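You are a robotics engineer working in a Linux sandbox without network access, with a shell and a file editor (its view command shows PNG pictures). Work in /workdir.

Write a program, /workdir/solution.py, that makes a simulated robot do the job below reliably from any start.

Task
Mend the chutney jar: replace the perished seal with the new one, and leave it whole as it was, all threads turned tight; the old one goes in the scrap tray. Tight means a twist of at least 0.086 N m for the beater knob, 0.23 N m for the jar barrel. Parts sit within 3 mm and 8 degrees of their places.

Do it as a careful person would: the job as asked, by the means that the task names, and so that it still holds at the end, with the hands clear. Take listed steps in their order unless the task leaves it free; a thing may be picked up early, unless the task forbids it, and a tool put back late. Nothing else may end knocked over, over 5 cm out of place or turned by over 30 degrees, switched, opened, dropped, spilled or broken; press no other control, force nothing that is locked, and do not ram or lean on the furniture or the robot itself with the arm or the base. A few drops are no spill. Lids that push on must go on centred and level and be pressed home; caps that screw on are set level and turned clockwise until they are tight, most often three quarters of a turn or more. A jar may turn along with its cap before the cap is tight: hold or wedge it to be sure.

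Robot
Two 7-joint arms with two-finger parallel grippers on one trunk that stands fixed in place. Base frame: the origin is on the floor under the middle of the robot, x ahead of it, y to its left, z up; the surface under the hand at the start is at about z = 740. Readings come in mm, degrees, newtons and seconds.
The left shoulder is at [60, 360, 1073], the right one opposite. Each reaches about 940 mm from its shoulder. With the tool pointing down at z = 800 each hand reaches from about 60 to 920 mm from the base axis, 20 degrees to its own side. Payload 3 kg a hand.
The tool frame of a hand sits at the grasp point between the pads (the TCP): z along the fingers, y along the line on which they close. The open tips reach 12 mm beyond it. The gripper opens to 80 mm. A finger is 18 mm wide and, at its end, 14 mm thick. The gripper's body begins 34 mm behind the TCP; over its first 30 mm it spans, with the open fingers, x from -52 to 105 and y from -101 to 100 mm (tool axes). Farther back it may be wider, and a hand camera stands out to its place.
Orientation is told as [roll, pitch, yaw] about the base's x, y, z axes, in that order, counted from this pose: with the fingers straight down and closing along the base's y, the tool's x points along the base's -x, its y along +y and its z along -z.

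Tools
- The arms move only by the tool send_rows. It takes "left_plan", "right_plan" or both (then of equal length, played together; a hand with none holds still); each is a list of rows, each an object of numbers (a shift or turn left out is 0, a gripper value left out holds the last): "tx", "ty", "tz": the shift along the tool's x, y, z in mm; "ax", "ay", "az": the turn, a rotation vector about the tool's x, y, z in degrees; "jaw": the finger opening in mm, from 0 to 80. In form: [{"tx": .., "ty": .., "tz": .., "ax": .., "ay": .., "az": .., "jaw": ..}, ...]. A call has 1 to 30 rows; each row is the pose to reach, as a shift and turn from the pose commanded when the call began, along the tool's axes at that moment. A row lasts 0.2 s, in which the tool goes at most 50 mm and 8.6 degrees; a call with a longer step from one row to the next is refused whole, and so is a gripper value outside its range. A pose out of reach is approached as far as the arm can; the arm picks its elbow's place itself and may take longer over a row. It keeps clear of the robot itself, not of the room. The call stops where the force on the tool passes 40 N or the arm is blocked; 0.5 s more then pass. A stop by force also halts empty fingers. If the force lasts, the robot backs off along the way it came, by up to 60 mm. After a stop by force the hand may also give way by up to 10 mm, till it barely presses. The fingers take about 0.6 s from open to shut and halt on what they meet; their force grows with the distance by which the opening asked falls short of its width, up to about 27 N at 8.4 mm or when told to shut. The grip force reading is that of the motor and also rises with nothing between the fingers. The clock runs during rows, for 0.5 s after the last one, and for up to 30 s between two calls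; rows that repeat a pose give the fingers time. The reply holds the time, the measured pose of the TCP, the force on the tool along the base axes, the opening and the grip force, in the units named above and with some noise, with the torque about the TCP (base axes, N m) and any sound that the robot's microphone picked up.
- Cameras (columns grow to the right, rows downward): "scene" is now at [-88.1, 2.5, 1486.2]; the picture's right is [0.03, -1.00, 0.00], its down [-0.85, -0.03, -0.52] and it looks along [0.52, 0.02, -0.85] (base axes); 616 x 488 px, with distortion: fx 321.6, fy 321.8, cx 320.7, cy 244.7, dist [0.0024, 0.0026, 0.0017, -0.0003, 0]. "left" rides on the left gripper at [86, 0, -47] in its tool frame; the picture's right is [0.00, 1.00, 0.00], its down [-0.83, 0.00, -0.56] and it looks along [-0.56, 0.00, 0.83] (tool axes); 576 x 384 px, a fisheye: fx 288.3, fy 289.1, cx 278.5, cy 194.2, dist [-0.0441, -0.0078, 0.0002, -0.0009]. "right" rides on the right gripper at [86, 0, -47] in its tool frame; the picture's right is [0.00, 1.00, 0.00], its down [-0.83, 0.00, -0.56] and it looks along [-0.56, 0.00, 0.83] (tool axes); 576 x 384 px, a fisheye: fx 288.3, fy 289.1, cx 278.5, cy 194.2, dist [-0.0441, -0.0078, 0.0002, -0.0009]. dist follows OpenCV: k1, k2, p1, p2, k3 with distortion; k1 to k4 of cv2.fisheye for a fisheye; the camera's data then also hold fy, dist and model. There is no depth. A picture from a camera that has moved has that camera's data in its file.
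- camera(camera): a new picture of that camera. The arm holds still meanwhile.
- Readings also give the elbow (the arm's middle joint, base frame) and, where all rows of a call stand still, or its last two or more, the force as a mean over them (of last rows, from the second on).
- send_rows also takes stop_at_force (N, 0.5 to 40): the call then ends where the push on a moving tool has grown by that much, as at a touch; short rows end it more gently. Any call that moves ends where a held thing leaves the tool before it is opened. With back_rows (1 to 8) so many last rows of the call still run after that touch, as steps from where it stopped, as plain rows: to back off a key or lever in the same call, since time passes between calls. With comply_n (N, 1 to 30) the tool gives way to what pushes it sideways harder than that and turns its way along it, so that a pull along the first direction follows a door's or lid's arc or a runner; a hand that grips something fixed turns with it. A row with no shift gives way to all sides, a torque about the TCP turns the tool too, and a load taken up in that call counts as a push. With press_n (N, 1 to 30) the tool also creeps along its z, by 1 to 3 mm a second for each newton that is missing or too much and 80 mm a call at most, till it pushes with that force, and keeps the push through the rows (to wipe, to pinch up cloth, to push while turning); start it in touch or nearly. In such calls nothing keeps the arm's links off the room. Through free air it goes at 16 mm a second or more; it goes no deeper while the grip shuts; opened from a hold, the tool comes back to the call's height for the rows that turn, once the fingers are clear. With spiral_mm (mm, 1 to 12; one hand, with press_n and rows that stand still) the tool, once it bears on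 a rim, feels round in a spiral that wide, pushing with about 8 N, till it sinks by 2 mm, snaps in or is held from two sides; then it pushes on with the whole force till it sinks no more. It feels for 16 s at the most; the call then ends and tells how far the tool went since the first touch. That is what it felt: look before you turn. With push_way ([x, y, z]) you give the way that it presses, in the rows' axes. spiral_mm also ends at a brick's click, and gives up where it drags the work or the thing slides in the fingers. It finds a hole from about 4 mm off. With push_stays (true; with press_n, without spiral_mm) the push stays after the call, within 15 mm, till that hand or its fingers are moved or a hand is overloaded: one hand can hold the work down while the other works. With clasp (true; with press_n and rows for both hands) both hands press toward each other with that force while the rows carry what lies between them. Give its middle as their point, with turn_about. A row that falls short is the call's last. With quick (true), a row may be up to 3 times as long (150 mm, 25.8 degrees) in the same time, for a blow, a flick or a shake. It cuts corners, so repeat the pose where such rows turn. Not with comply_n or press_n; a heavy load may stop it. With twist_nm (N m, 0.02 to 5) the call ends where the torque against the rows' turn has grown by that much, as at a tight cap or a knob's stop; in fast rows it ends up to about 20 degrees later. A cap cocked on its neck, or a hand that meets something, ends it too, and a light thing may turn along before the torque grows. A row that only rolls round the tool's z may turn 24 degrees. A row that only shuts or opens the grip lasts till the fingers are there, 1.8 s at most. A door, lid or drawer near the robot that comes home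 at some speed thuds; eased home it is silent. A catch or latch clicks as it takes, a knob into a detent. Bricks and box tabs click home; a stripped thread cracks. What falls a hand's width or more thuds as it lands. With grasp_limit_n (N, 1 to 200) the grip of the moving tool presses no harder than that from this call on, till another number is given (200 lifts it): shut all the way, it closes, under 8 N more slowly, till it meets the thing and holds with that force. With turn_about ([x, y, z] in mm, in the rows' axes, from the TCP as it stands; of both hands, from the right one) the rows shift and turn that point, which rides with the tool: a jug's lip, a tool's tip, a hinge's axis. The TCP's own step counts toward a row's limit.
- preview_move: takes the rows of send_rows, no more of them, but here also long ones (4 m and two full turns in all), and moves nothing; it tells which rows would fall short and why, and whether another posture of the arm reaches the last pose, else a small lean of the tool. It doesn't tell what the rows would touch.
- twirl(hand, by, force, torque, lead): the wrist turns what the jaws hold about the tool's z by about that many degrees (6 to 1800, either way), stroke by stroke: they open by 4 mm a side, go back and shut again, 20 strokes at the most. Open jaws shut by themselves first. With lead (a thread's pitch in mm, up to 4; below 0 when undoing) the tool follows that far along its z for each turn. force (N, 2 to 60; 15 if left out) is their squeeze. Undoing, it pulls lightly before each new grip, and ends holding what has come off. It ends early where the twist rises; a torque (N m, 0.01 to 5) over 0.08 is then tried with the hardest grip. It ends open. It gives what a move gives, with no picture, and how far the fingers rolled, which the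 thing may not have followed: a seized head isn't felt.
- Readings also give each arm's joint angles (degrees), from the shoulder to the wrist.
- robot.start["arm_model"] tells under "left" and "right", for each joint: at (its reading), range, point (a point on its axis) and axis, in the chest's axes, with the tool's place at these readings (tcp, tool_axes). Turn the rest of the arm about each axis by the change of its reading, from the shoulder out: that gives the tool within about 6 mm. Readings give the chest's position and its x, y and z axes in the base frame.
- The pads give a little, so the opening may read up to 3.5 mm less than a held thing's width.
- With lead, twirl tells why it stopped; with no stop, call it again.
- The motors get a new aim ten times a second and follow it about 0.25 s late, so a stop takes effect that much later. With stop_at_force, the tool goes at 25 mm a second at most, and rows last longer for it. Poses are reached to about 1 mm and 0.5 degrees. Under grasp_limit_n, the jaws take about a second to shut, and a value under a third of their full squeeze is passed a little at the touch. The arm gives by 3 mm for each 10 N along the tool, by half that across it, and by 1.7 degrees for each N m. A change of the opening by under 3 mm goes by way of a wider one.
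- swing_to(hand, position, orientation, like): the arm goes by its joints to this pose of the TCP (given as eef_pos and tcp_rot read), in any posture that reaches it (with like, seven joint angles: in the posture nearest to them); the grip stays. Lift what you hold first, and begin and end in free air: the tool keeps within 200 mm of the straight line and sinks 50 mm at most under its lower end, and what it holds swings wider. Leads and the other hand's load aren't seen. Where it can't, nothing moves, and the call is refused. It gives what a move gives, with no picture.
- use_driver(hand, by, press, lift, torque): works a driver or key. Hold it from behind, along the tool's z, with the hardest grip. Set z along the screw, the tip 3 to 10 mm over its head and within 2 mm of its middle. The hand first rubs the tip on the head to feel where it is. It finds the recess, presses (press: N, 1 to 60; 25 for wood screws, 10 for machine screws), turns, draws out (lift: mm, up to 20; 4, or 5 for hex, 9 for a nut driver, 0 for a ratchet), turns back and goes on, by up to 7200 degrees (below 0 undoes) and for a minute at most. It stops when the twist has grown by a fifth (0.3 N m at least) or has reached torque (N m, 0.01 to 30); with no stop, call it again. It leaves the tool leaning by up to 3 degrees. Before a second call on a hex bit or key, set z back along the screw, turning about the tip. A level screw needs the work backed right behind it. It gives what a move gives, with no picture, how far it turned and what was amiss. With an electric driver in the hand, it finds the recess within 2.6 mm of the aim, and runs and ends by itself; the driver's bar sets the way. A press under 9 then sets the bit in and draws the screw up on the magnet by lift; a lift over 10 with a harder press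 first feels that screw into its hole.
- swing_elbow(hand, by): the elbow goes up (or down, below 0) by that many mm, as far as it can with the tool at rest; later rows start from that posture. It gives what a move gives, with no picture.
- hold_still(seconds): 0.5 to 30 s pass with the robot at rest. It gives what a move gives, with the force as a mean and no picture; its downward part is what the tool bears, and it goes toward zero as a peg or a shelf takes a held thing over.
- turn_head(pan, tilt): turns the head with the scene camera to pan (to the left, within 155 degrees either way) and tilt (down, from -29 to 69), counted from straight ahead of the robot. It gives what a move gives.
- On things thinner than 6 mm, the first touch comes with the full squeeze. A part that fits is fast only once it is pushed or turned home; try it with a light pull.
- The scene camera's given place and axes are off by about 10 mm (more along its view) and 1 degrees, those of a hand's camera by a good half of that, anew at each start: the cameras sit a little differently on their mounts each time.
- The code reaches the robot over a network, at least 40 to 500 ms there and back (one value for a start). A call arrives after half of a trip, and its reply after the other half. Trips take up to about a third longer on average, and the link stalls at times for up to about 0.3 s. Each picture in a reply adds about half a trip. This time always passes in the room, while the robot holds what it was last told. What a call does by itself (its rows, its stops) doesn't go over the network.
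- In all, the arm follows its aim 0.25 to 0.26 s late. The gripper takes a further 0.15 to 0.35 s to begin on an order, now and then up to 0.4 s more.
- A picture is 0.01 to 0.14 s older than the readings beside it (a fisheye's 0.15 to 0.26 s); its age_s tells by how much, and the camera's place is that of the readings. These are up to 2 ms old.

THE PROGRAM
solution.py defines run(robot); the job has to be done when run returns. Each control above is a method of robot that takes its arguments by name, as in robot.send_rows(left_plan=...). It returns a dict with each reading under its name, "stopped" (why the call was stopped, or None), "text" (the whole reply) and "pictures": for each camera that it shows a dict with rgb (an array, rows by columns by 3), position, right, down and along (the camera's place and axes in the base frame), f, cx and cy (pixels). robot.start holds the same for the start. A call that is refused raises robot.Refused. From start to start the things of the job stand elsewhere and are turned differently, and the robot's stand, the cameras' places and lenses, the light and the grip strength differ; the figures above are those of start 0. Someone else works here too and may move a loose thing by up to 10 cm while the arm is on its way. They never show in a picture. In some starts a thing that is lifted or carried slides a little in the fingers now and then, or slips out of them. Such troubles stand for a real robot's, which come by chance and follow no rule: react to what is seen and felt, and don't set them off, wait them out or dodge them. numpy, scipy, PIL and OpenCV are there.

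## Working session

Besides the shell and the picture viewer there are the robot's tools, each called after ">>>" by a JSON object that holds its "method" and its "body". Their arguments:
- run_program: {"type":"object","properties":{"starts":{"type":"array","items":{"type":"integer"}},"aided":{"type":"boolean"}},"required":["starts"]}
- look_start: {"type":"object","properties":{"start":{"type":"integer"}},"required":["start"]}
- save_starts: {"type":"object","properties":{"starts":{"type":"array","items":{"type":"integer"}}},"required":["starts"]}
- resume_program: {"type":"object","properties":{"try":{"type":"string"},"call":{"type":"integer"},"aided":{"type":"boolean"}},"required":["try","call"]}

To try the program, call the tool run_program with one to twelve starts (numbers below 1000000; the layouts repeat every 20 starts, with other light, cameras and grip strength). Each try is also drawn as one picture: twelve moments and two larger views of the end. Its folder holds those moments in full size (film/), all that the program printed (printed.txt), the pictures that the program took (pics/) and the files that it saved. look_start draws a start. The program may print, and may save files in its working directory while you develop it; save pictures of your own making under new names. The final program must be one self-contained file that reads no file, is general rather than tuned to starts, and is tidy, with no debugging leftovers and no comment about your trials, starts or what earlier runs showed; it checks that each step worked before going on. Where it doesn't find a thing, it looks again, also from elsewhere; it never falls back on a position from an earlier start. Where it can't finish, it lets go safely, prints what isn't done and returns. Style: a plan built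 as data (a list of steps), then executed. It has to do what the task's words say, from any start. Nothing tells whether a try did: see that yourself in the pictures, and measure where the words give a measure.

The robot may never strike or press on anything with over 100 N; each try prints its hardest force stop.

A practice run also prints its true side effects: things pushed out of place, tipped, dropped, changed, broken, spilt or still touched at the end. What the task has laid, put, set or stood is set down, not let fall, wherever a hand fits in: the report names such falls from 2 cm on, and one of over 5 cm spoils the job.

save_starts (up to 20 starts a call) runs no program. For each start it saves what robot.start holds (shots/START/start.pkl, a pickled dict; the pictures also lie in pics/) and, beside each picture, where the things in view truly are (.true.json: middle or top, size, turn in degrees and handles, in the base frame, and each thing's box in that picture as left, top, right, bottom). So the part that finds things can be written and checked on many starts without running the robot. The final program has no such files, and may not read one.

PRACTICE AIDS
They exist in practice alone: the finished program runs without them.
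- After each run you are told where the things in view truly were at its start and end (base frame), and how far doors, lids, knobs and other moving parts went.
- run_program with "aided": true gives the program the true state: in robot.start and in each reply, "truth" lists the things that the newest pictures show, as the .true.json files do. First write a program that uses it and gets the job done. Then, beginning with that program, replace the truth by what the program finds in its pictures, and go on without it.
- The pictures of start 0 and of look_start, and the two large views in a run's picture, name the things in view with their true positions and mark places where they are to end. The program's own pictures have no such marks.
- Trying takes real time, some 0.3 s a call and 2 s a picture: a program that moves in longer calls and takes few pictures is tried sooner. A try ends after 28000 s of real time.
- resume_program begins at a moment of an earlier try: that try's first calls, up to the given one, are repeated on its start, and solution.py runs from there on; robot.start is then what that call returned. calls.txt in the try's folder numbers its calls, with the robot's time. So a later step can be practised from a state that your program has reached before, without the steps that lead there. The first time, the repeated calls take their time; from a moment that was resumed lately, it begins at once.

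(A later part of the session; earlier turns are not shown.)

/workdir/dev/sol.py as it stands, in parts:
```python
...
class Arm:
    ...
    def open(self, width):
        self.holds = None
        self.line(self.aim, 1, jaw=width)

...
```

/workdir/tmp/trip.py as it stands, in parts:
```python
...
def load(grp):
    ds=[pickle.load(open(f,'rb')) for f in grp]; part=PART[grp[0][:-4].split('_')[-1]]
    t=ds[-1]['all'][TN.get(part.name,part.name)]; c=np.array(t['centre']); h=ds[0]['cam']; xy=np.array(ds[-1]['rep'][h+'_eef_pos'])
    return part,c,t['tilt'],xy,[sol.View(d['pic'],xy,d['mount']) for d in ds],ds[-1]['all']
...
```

>>> {"method": "run_program", "body": {"starts": [250,252,260,261,262,263,264,265,266,267,268,269]}}

```text
start 250: the program ran to its end; ended at 843 s after 508 calls; force stops 0; side effects: none; picture: runs/055_start250/film.png
truly, at the start (base frame, mm): jar holder middle [612.0, 9.0, 754.0], turned -116.0 degrees; jar foot middle [608.0, 11.0, 790.0], turned -116.0 degrees; new seal middle [634.0, 332.0, 760.0], turned -87.0 degrees; jar barrel middle [612.0, 9.0, 822.0], turned -116.0 degrees; chutney jar lid middle [612.0, 9.0, 879.0], turned -116.0 degrees; scrap top [697.0, -212.0, 744.0], turned -111.0 degrees; scrap tray middle [697.0, -212.0, 751.0], turned -111.0 degrees; spares board middle [634.0, 332.0, 751.0], turned -87.0 degrees; chutney jar leaflet middle [945.0, 307.0, 873.0], turned -79.0 degrees
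truly, at the end (base frame, mm): jar holder middle [612.0, 9.0, 754.0], turned -116.0 degrees; jar foot middle [608.0, 11.0, 790.0], turned -118.0 degrees; new seal middle [612.0, 9.0, 792.0], turned -91.0 degrees; nylon washer middle [612.0, 9.0, 800.0], turned -118.0 degrees; thrust washer middle [612.0, 9.0, 806.0], turned -118.0 degrees; wire beater middle [612.0, 9.0, 815.0], turned -113.0 degrees; beater knob middle [612.0, 9.0, 826.0], turned 94.0 degrees; jar barrel middle [612.0, 9.0, 822.0], turned -118.0 degrees; chutney jar lid middle [612.0, 9.0, 879.0], turned 129.0 degrees; perished seal middle [692.0, -210.0, 748.0], turned -111.0 degrees; scrap top [697.0, -212.0, 744.0], turned -111.0 degrees
survey
calibrate
pull off the lid
unscrew the barrel
unscrew the knob
lift off the beater
lift off the thrust washer
lift off the nylon washer
scrap the perished seal
slide on the new seal
slide on the nylon washer
slide on the thrust washer
slide on the beater
screw on the knob
screw on the barrel
press on the lid
clear off
The jar is mended.

start 252: the program ran to its end; ended at 1083 s after 632 calls; force stops 0; side effects: none; picture: runs/055_start252/film.png
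truly, at the start (base frame, mm): jar holder middle [621.0, 117.0, 754.0], turned -79.0 degrees; jar foot middle [616.0, 116.0, 790.0], turned -79.0 degrees; new seal middle [669.0, 302.0, 760.0], turned -76.0 degrees; jar barrel middle [621.0, 117.0, 822.0], turned -79.0 degrees; chutney jar lid middle [621.0, 117.0, 879.0], turned -79.0 degrees; scrap top [629.0, -68.0, 744.0], turned -163.0 degrees; scrap tray middle [629.0, -68.0, 751.0], turned -163.0 degrees; spares board middle [669.0, 302.0, 751.0], turned -76.0 degrees
truly, at the end (base frame, mm): jar holder middle [621.0, 117.0, 754.0], turned -79.0 degrees; jar foot middle [616.0, 117.0, 790.0], turned -80.0 degrees; new seal middle [621.0, 117.0, 792.0], turned -89.0 degrees; nylon washer middle [621.0, 117.0, 800.0], turned -82.0 degrees; thrust washer middle [621.0, 117.0, 806.0], turned -82.0 degrees; wire beater middle [621.0, 117.0, 815.0], turned 98.0 degrees; beater knob middle [620.0, 117.0, 826.0], turned 127.0 degrees; jar barrel middle [620.0, 117.0, 822.0], turned -83.0 degrees; chutney jar lid middle [620.0, 117.0, 879.0], turned 156.0 degrees; perished seal middle [627.0, -69.0, 748.0], turned -80.0 degrees; scrap top [629.0, -68.0, 744.0], turned -163.0 degrees
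survey
calibrate
pull off the lid
unscrew the barrel
unscrew the knob
lift off the beater
lift off the thrust washer
lift off the nylon washer
scrap the perished seal
slide on the new seal
slide on the nylon washer
slide on the thrust washer
slide on the beater
  the right hand did not get through: stopped in row 10 (right hand): the held thing left the tool; the commanded pose is now the measured one
  the beater slipped out of the right hand
screw on the knob
screw on the barrel
press on the lid
clear off
The jar is mended.

start 260: the program ran to its end; ended at 926 s after 514 calls; force stops 0; side effects: none; picture: runs/055_start260/film.png
truly, at the start (base frame, mm): jar holder middle [465.0, -62.0, 754.0], turned -64.0 degrees; jar foot middle [460.0, -64.0, 790.0], turned -64.0 degrees; new seal middle [555.0, 230.0, 760.0], turned -116.0 degrees; jar barrel middle [465.0, -62.0, 822.0], turned -64.0 degrees; chutney jar lid middle [465.0, -62.0, 879.0], turned -64.0 degrees; scrap top [646.0, -68.0, 744.0], turned -49.0 degrees; chutney jar leaflet middle [834.0, 222.0, 873.0], turned -91.0 degrees; spares board middle [555.0, 230.0, 751.0], turned -116.0 degrees; scrap tray middle [646.0, -68.0, 751.0], turned -49.0 degrees
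truly, at the end (base frame, mm): jar holder middle [465.0, -62.0, 754.0], turned -63.0 degrees; jar foot middle [460.0, -64.0, 790.0], turned -65.0 degrees; jar barrel middle [465.0, -62.0, 822.0], turned -62.0 degrees; chutney jar lid middle [465.0, -62.0, 879.0], turned -173.0 degrees; perished seal middle [649.0, -70.0, 748.0], turned -63.0 degrees; scrap top [646.0, -68.0, 744.0], turned -49.0 degrees
survey
calibrate
pull off the lid
unscrew the barrel
unscrew the knob
lift off the beater
lift off the thrust washer
lift off the nylon washer
scrap the perished seal
slide on the new seal
slide on the nylon washer
slide on the thrust washer
slide on the beater
screw on the knob
screw on the barrel
press on the lid
clear off
The jar is mended.

start 261: the program ran to its end; ended at 982 s after 511 calls; force stops 0; side effects: none; picture: runs/055_start261/film.png
truly, at the start (base frame, mm): jar holder middle [600.0, 135.0, 754.0], turned -50.0 degrees; jar foot middle [596.0, 132.0, 790.0], turned -50.0 degrees; new seal middle [539.0, 417.0, 760.0], turned -92.0 degrees; jar barrel middle [600.0, 135.0, 822.0], turned -50.0 degrees; chutney jar lid middle [600.0, 135.0, 879.0], turned -50.0 degrees; scrap top [579.0, -172.0, 744.0], turned -126.0 degrees; scrap tray middle [579.0, -172.0, 751.0], turned -126.0 degrees; spares board middle [539.0, 417.0, 751.0], turned -92.0 degrees
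truly, at the end (base frame, mm): jar holder middle [600.0, 135.0, 754.0], turned -50.0 degrees; jar foot middle [596.0, 132.0, 790.0], turned -52.0 degrees; new seal middle [599.0, 135.0, 792.0], turned -91.0 degrees; nylon washer middle [600.0, 135.0, 800.0], turned -53.0 degrees; thrust washer middle [600.0, 135.0, 806.0], turned -53.0 degrees; wire beater middle [600.0, 135.0, 815.0], turned -51.0 degrees; beater knob middle [600.0, 135.0, 826.0], turned 139.0 degrees; jar barrel middle [600.0, 135.0, 822.0], turned -61.0 degrees; chutney jar lid middle [600.0, 135.0, 879.0], turned -175.0 degrees; perished seal middle [578.0, -171.0, 748.0], turned -56.0 degrees; scrap top [579.0, -172.0, 744.0], turned -126.0 degrees; spares board middle [539.0, 417.0, 751.0], turned -92.0 degrees; scrap tray middle [579.0, -172.0, 751.0], turned -126.0 degrees
survey
calibrate
pull off the lid
unscrew the barrel
unscrew the knob
lift off the beater
lift off the thrust washer
lift off the nylon washer
scrap the perished seal
slide on the new seal
slide on the nylon washer
slide on the thrust washer
slide on the beater
screw on the knob
screw on the barrel
press on the lid
clear off
The jar is mended.

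start 262: the program ran to its end; ended at 951 s after 611 calls; force stops 0; side effects: none; picture: runs/055_start262/film.png
truly, at the start (base frame, mm): jar holder middle [762.0, -70.0, 754.0], turned -35.0 degrees; jar foot middle [759.0, -74.0, 790.0], turned -35.0 degrees; new seal middle [726.0, 235.0, 760.0], turned -87.0 degrees; jar barrel middle [762.0, -70.0, 822.0], turned -35.0 degrees; chutney jar lid middle [762.0, -70.0, 879.0], turned -35.0 degrees; scrap top [719.0, -287.0, 744.0], turned -85.0 degrees; scrap tray middle [719.0, -287.0, 751.0], turned -85.0 degrees; spares board middle [726.0, 235.0, 751.0], turned -87.0 degrees; chutney jar leaflet middle [989.0, 145.0, 873.0], turned -90.0 degrees
truly, at the end (base frame, mm): jar holder middle [762.0, -71.0, 754.0], turned -35.0 degrees; jar foot middle [759.0, -74.0, 790.0], turned -36.0 degrees; new seal middle [762.0, -71.0, 792.0], turned -90.0 degrees; nylon washer middle [762.0, -71.0, 800.0], turned -35.0 degrees; beater knob middle [762.0, -71.0, 826.0], turned -170.0 degrees; jar barrel middle [762.0, -71.0, 822.0], turned -19.0 degrees; chutney jar lid middle [762.0, -71.0, 879.0], turned -151.0 degrees; perished seal middle [718.0, -291.0, 748.0], turned 25.0 degrees; scrap top [719.0, -287.0, 744.0], turned -85.0 degrees
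survey
calibrate
pull off the lid
unscrew the barrel
unscrew the knob
lift off the beater
lift off the thrust washer
lift off the nylon washer
scrap the perished seal
slide on the new seal
slide on the nylon washer
slide on the thrust washer
slide on the beater
screw on the knob
  the knob does not go into its place
screw on the barrel
press on the lid
clear off
The jar is mended.

start 263: the program ran to its end; ended at 787 s after 509 calls; force stops 0; side effects: none; picture: runs/055_start263/film.png
truly, at the start (base frame, mm): jar holder middle [650.0, -94.0, 754.0], turned -128.0 degrees; jar foot middle [646.0, -91.0, 790.0], turned -128.0 degrees; new seal middle [666.0, 204.0, 760.0], turned -108.0 degrees; jar barrel middle [650.0, -94.0, 822.0], turned -128.0 degrees; chutney jar lid middle [650.0, -94.0, 879.0], turned -128.0 degrees; scrap top [678.0, -320.0, 744.0], turned -79.0 degrees; spares board middle [666.0, 204.0, 751.0], turned -108.0 degrees; chutney jar leaflet middle [949.0, 145.0, 873.0], turned -99.0 degrees; scrap tray middle [678.0, -320.0, 751.0], turned -79.0 degrees
truly, at the end (base frame, mm): jar holder middle [650.0, -94.0, 754.0], turned -128.0 degrees; jar foot middle [646.0, -91.0, 790.0], turned -130.0 degrees; new seal middle [649.0, -95.0, 792.0], turned -110.0 degrees; nylon washer middle [650.0, -95.0, 800.0], turned -128.0 degrees; thrust washer middle [650.0, -95.0, 806.0], turned -128.0 degrees; wire beater middle [649.0, -95.0, 815.0], turned -132.0 degrees; beater knob middle [650.0, -94.0, 826.0], turned 92.0 degrees; jar barrel middle [650.0, -94.0, 822.0], turned -118.0 degrees; chutney jar lid middle [650.0, -94.0, 879.0], turned 122.0 degrees; perished seal middle [677.0, -320.0, 748.0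], turned -97.0 degrees; scrap top [678.0, -320.0, 744.0], turned -79.0 degrees; scrap tray middle [678.0, -320.0, 751.0], turned -79.0 degrees
survey
calibrate
pull off the lid
unscrew the barrel
unscrew the knob
lift off the beater
lift off the thrust washer
lift off the nylon washer
scrap the perished seal
slide on the new seal
slide on the nylon washer
slide on the thrust washer
slide on the beater
screw on the knob
screw on the barrel
press on the lid
clear off
The jar is mended.

start 264: the program ran to its end; ended at 849 s after 519 calls; force stops 0; side effects: none; picture: runs/055_start264/film.png
truly, at the start (base frame, mm): jar holder middle [726.0, -48.0, 754.0], turned -56.0 degrees; jar foot middle [722.0, -51.0, 790.0], turned -56.0 degrees; new seal middle [711.0, 297.0, 760.0], turned -91.0 degrees; jar barrel middle [726.0, -48.0, 822.0], turned -56.0 degrees; chutney jar lid middle [726.0, -48.0, 879.0], turned -56.0 degrees; scrap top [721.0, -268.0, 744.0], turned -118.0 degrees; scrap tray middle [721.0, -268.0, 751.0], turned -118.0 degrees; spares board middle [711.0, 297.0, 751.0], turned -91.0 degrees
truly, at the end (base frame, mm): jar holder middle [726.0, -48.0, 754.0], turned -55.0 degrees; jar foot middle [722.0, -50.0, 790.0], turned -57.0 degrees; new seal middle [726.0, -47.0, 792.0], turned -93.0 degrees; jar barrel middle [726.0, -48.0, 822.0], turned -47.0 degrees; chutney jar lid middle [726.0, -48.0, 879.0], turned -172.0 degrees; perished seal middle [722.0, -273.0, 748.0], turned -23.0 degrees; scrap top [721.0, -268.0, 744.0], turned -118.0 degrees
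survey
calibrate
pull off the lid
unscrew the barrel
unscrew the knob
lift off the beater
lift off the thrust washer
lift off the nylon washer
scrap the perished seal
slide on the new seal
slide on the nylon washer
slide on the thrust washer
slide on the beater
screw on the knob
screw on the barrel
press on the lid
clear off
The jar is mended.

start 265: the program ran to its end; ended at 1743 s after 947 calls; force stops 0; side effects: none; picture: runs/055_start265/film.png
truly, at the start (base frame, mm): jar holder middle [641.0, -42.0, 754.0], turned -89.0 degrees; jar foot middle [636.0, -42.0, 790.0], turned -89.0 degrees; new seal middle [638.0, 229.0, 760.0], turned -114.0 degrees; jar barrel middle [641.0, -42.0, 822.0], turned -89.0 degrees; chutney jar lid middle [641.0, -42.0, 879.0], turned -89.0 degrees; scrap top [648.0, -307.0, 744.0], turned -87.0 degrees; spares board middle [638.0, 229.0, 751.0], turned -114.0 degrees; chutney jar leaflet middle [840.0, 234.0, 873.0], turned -85.0 degrees; scrap tray middle [648.0, -307.0, 751.0], turned -87.0 degrees
truly, at the end (base frame, mm): jar holder middle [641.0, -42.0, 754.0], turned -89.0 degrees; jar foot middle [549.0, 384.0, 776.0], turned -43.0 degrees; new seal middle [638.0, 229.0, 760.0], turned -114.0 degrees; nylon washer middle [552.0, 388.0, 786.0], turned -43.0 degrees; thrust washer middle [552.0, 388.0, 792.0], turned -43.0 degrees; wire beater middle [552.0, 388.0, 801.0], turned -46.0 degrees; beater knob middle [552.0, 388.0, 812.0], turned -34.0 degrees; jar barrel middle [588.0, 492.0, 774.0], turned 105.0 degrees; chutney jar lid middle [520.0, 92.0, 759.0], turned 158.0 degrees; perished seal middle [552.0, 388.0, 778.0], turned -43.0 degrees; scrap top [648.0, -307.0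, 744.0], turned -87.0 degrees; scrap tray middle [648.0, -307.0, 751.0], turned -87.0 degrees
survey
calibrate
pull off the lid
unscrew the barrel
  the barrel slipped out of the right hand
  the barrel is nowhere to be seen
  the fingers do not get around the barrel
  the barrel is nowhere to be seen
Not done: unscrew the barrel, unscrew the knob, lift off the beater, lift off the thrust washer, lift off the nylon washer, scrap the perished seal, slide on the new seal, slide on the nylon washer, slide on the thrust washer, slide on the beater, screw on the knob, screw on the barrel, press on the lid, clear off

start 266: the program ran to its end; ended at 1017 s after 594 calls; force stops 0; side effects: none; picture: runs/055_start266/film.png
truly, at the start (base frame, mm): jar holder middle [645.0, -47.0, 754.0], turned -149.0 degrees; jar foot middle [642.0, -42.0, 790.0], turned -149.0 degrees; new seal middle [710.0, 250.0, 760.0], turned -80.0 degrees; jar barrel middle [645.0, -47.0, 822.0], turned -149.0 degrees; chutney jar lid middle [645.0, -47.0, 879.0], turned -149.0 degrees; scrap top [753.0, -302.0, 744.0], turned -84.0 degrees; scrap tray middle [753.0, -302.0, 751.0], turned -84.0 degrees; spares board middle [710.0, 250.0, 751.0], turned -80.0 degrees
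truly, at the end (base frame, mm): jar holder middle [645.0, -47.0, 754.0], turned -145.0 degrees; jar foot middle [642.0, -43.0, 790.0], turned -146.0 degrees; new seal middle [645.0, -47.0, 792.0], turned -100.0 degrees; nylon washer middle [645.0, -47.0, 800.0], turned -147.0 degrees; thrust washer middle [645.0, -47.0, 806.0], turned -147.0 degrees; wire beater middle [644.0, -46.0, 815.0], turned -149.0 degrees; beater knob middle [645.0, -47.0, 826.0], turned 72.0 degrees; jar barrel middle [645.0, -47.0, 822.0], turned 23.0 degrees; chutney jar lid middle [645.0, -47.0, 879.0], turned 98.0 degrees; perished seal middle [751.0, -302.0, 748.0], turned -143.0 degrees; scrap top [754.0, -303.0, 744.0], turned -84.0 degrees
survey
calibrate
pull off the lid
unscrew the barrel
unscrew the knob
lift off the beater
lift off the thrust washer
lift off the nylon washer
scrap the perished seal
slide on the new seal
slide on the nylon washer
slide on the thrust washer
slide on the beater
screw on the knob
screw on the barrel
press on the lid
clear off
The jar is mended.

start 267: the program ran to its end; ended at 817 s after 528 calls; force stops 0; side effects: none; picture: runs/055_start267/film.png
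truly, at the start (base frame, mm): jar holder middle [701.0, 121.0, 754.0], turned -123.0 degrees; jar foot middle [697.0, 124.0, 790.0], turned -123.0 degrees; new seal middle [716.0, 377.0, 760.0], turned -82.0 degrees; jar barrel middle [701.0, 121.0, 822.0], turned -123.0 degrees; chutney jar lid middle [701.0, 121.0, 879.0], turned -123.0 degrees; scrap top [677.0, -134.0, 744.0], turned -71.0 degrees; scrap tray middle [677.0, -134.0, 751.0], turned -71.0 degrees
truly, at the end (base frame, mm): jar holder middle [701.0, 121.0, 754.0], turned -123.0 degrees; jar foot middle [697.0, 124.0, 790.0], turned -125.0 degrees; jar barrel middle [701.0, 121.0, 822.0], turned 38.0 degrees; chutney jar lid middle [701.0, 121.0, 879.0], turned -42.0 degrees; perished seal middle [676.0, -135.0, 748.0], turned -124.0 degrees; scrap top [677.0, -134.0, 744.0], turned -71.0 degrees
survey
calibrate
pull off the lid
unscrew the barrel
unscrew the knob
lift off the beater
lift off the thrust washer
lift off the nylon washer
scrap the perished seal
slide on the new seal
slide on the nylon washer
slide on the thrust washer
slide on the beater
screw on the knob
screw on the barrel
press on the lid
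clear off
The jar is mended.

start 268: the program ran to its end; ended at 910 s after 521 calls; force stops 0; side effects: none; picture: runs/055_start268/film.png
truly, at the start (base frame, mm): jar holder middle [550.0, 73.0, 754.0], turned -109.0 degrees; jar foot middle [545.0, 74.0, 790.0], turned -109.0 degrees; new seal middle [570.0, 257.0, 760.0], turned -104.0 degrees; jar barrel middle [550.0, 73.0, 822.0], turned -109.0 degrees; chutney jar lid middle [550.0, 73.0, 879.0], turned -109.0 degrees; scrap top [608.0, -317.0, 744.0], turned -72.0 degrees; scrap tray middle [608.0, -317.0, 751.0], turned -72.0 degrees; chutney jar leaflet middle [779.0, 261.0, 873.0], turned -81.0 degrees; spares board middle [570.0, 257.0, 751.0], turned -104.0 degrees
truly, at the end (base frame, mm): jar holder middle [550.0, 73.0, 754.0], turned -109.0 degrees; jar foot middle [545.0, 75.0, 790.0], turned -110.0 degrees; new seal middle [549.0, 73.0, 792.0], turned -105.0 degrees; nylon washer middle [549.0, 73.0, 800.0], turned -54.0 degrees; thrust washer middle [549.0, 73.0, 806.0], turned -109.0 degrees; wire beater middle [549.0, 73.0, 815.0], turned -109.0 degrees; beater knob middle [549.0, 73.0, 826.0], turned 91.0 degrees; jar barrel middle [549.0, 73.0, 822.0], turned -114.0 degrees; chutney jar lid middle [549.0, 73.0, 879.0], turned 133.0 degrees; perished seal middle [608.0, -318.0, 748.0], turned -109.0 degrees; scrap top [608.0, -317.0, 744.0], turned -72.0 degrees; scrap tray middle [608.0, -317.0, 751.0], turned -72.0 degrees
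survey
calibrate
pull off the lid
unscrew the barrel
unscrew the knob
lift off the beater
lift off the thrust washer
lift off the nylon washer
scrap the perished seal
slide on the new seal
slide on the nylon washer
slide on the thrust washer
slide on the beater
screw on the knob
screw on the barrel
press on the lid
clear off
The jar is mended.

start 269: the program ran to its end; ended at 920 s after 588 calls; force stops 0; side effects: none; picture: runs/055_start269/film.png
truly, at the start (base frame, mm): jar holder middle [607.0, 30.0, 754.0], turned -135.0 degrees; jar foot middle [604.0, 33.0, 790.0], turned -135.0 degrees; new seal middle [627.0, 307.0, 760.0], turned -83.0 degrees; jar barrel middle [607.0, 30.0, 822.0], turned -135.0 degrees; chutney jar lid middle [607.0, 30.0, 879.0], turned -135.0 degrees; scrap top [639.0, -260.0, 744.0], turned -65.0 degrees; scrap tray middle [639.0, -260.0, 751.0], turned -65.0 degrees; spares board middle [627.0, 307.0, 751.0], turned -83.0 degrees; chutney jar leaflet middle [868.0, 277.0, 873.0], turned -74.0 degrees
truly, at the end (base frame, mm): jar holder middle [607.0, 30.0, 754.0], turned -135.0 degrees; jar foot middle [604.0, 34.0, 790.0], turned -137.0 degrees; new seal middle [607.0, 30.0, 792.0], turned -86.0 degrees; nylon washer middle [607.0, 30.0, 800.0], turned -125.0 degrees; thrust washer middle [607.0, 30.0, 806.0], turned -125.0 degrees; wire beater middle [607.0, 31.0, 815.0], turned -134.0 degrees; beater knob middle [607.0, 30.0, 826.0], turned 69.0 degrees; jar barrel middle [607.0, 30.0, 822.0], turned -136.0 degrees; chutney jar lid middle [607.0, 30.0, 879.0], turned 108.0 degrees; perished seal middle [638.0, -260.0, 748.0], turned -104.0 degrees; scrap top [639.0, -260.0, 744.0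], turned -65.0 degrees; scrap tray middle [639.0, -260.0, 751.0], turned -65.0 degrees
survey
calibrate
pull off the lid
unscrew the barrel
unscrew the knob
lift off the beater
lift off the thrust washer
lift off the nylon washer
scrap the perished seal
slide on the new seal
slide on the nylon washer
slide on the thrust washer
  the thrust washer slipped out of the right hand
slide on the beater
screw on the knob
screw on the barrel
press on the lid
clear off
The jar is mended.
```

View /workdir/runs/055_start265/film.png

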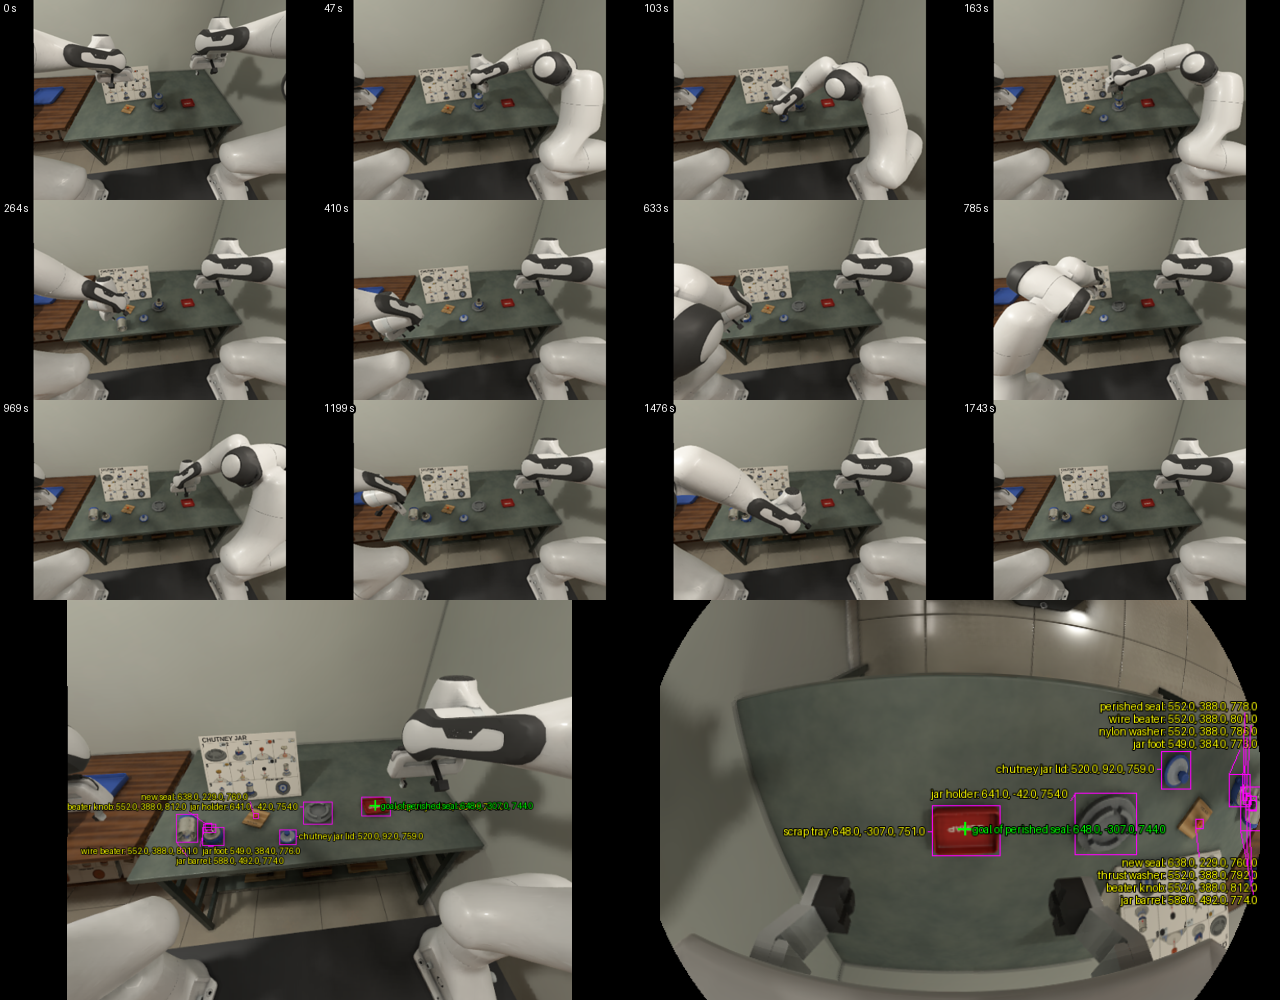

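```bash
cd /workdir; python3 - <<'E'
import glob,json,cv2,numpy as np
L=[l.split() for l in open('runs/055_start265/calls.txt') if l[0].isdigit()]
cams=[int(l[0]) for l in L if l[3]=='camera']
P=sorted(f for f in glob.glob('runs/055_start265/pics/*.json') if '000_' not in f)
T=[]
for c,f in list(zip(cams,P))[12:40]:
    print(c,L[c-1][1],f.split('/')[-1][:5],np.round(json.load(open(f))['position']).astype(int),end='; ')
for f in P[13:34:3][:6]: T.append(cv2.resize(cv2.imread(f[:-5]+'.png'),(432,288)))
cv2.imwrite('dev/s265.png',np.vstack([np.hstack(T[:3]),np.hstack(T[3:])]))
a,b=cams[12],cams[13]
print(); print(' '.join(f"{L[i][0]}:{float(L[i][1])-float(L[i-1][1]):.1f}" for i in range(a,b)))
E
```

```text
62 107.8 077_r [556 -43 973]; 114 188.2 1003_ [ 593 -267  930]; 116 190.6 1005_ [ 583 -388  930]; 118 192.9 1008_ [ 703 -398  930]; 123 206.6 139_r [552 -47 937]; 125 208.9 141_r [ 542 -167  938]; 127 211.3 144_r [ 662 -178  937]; 147 264.6 150_r [ 532 -115  930]; 149 266.9 152_r [ 522 -235  930]; 151 269.3 154_r [ 642 -246  930]; 156 281.0 178_l [410 178 939]; 158 283.3 180_l [398 299 938]; 160 285.7 182_l [519 309 938]; 175 328.1 188_l [409 186 932]; 177 330.4 190_l [399 306 931]; 179 332.8 192_l [520 317 931]; 184 342.4 210_l [534 426 937]; 186 344.8 212_l [524 547 937]; 188 347.1 214_l [645 557 938]; 193 357.0 219_l [673 430 937]; 195 359.4 221_l [664 551 937]; 197 361.8 224_l [785 561 937]; 202 372.4 229_l [581 294 937]; 204 374.8 231_l [571 415 938]; 206 377.2 233_l [692 426 938]; 211 386.4 239_l [395 431 938]; 213 388.7 241_l [385 552 937]; 215 391.1 243_l [505 562 937]; 
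63:1.5 64:1.5 65:3.7 66:1.3 67:1.1 68:2.1 69:0.9 70:2.9 71:1.2 72:2.9 73:1.1 74:1.8 75:0.9 76:2.9 77:1.1 78:2.9 79:1.8 80:0.9 81:0.9 82:0.9 83:0.8 84:2.7 85:1.1 86:1.7 87:1.1 88:1.7 89:1.3 90:1.7 91:1.5 92:1.7 93:1.5 94:1.7 95:0.8 96:1.2 97:2.6 98:2.2 99:1.3 100:0.9 101:1.5 102:1.3 103:3.3 104:1.3 105:1.1 106:1.1 107:1.5 108:1.5 109:0.8 110:0.9 111:0.9 112:1.3 113:1.9 114:0.2
```

```bash
cd /workdir; cmp solution.py dev/sol.py && echo same; wc -l solution.py; ls runs | tail -15
```

```text
same
1444 solution.py
052_start252
053_start252
054_start252
055_start250
055_start252
055_start260
055_start261
055_start262
055_start263
055_start264
055_start265
055_start266
055_start267
055_start268
055_start269
```

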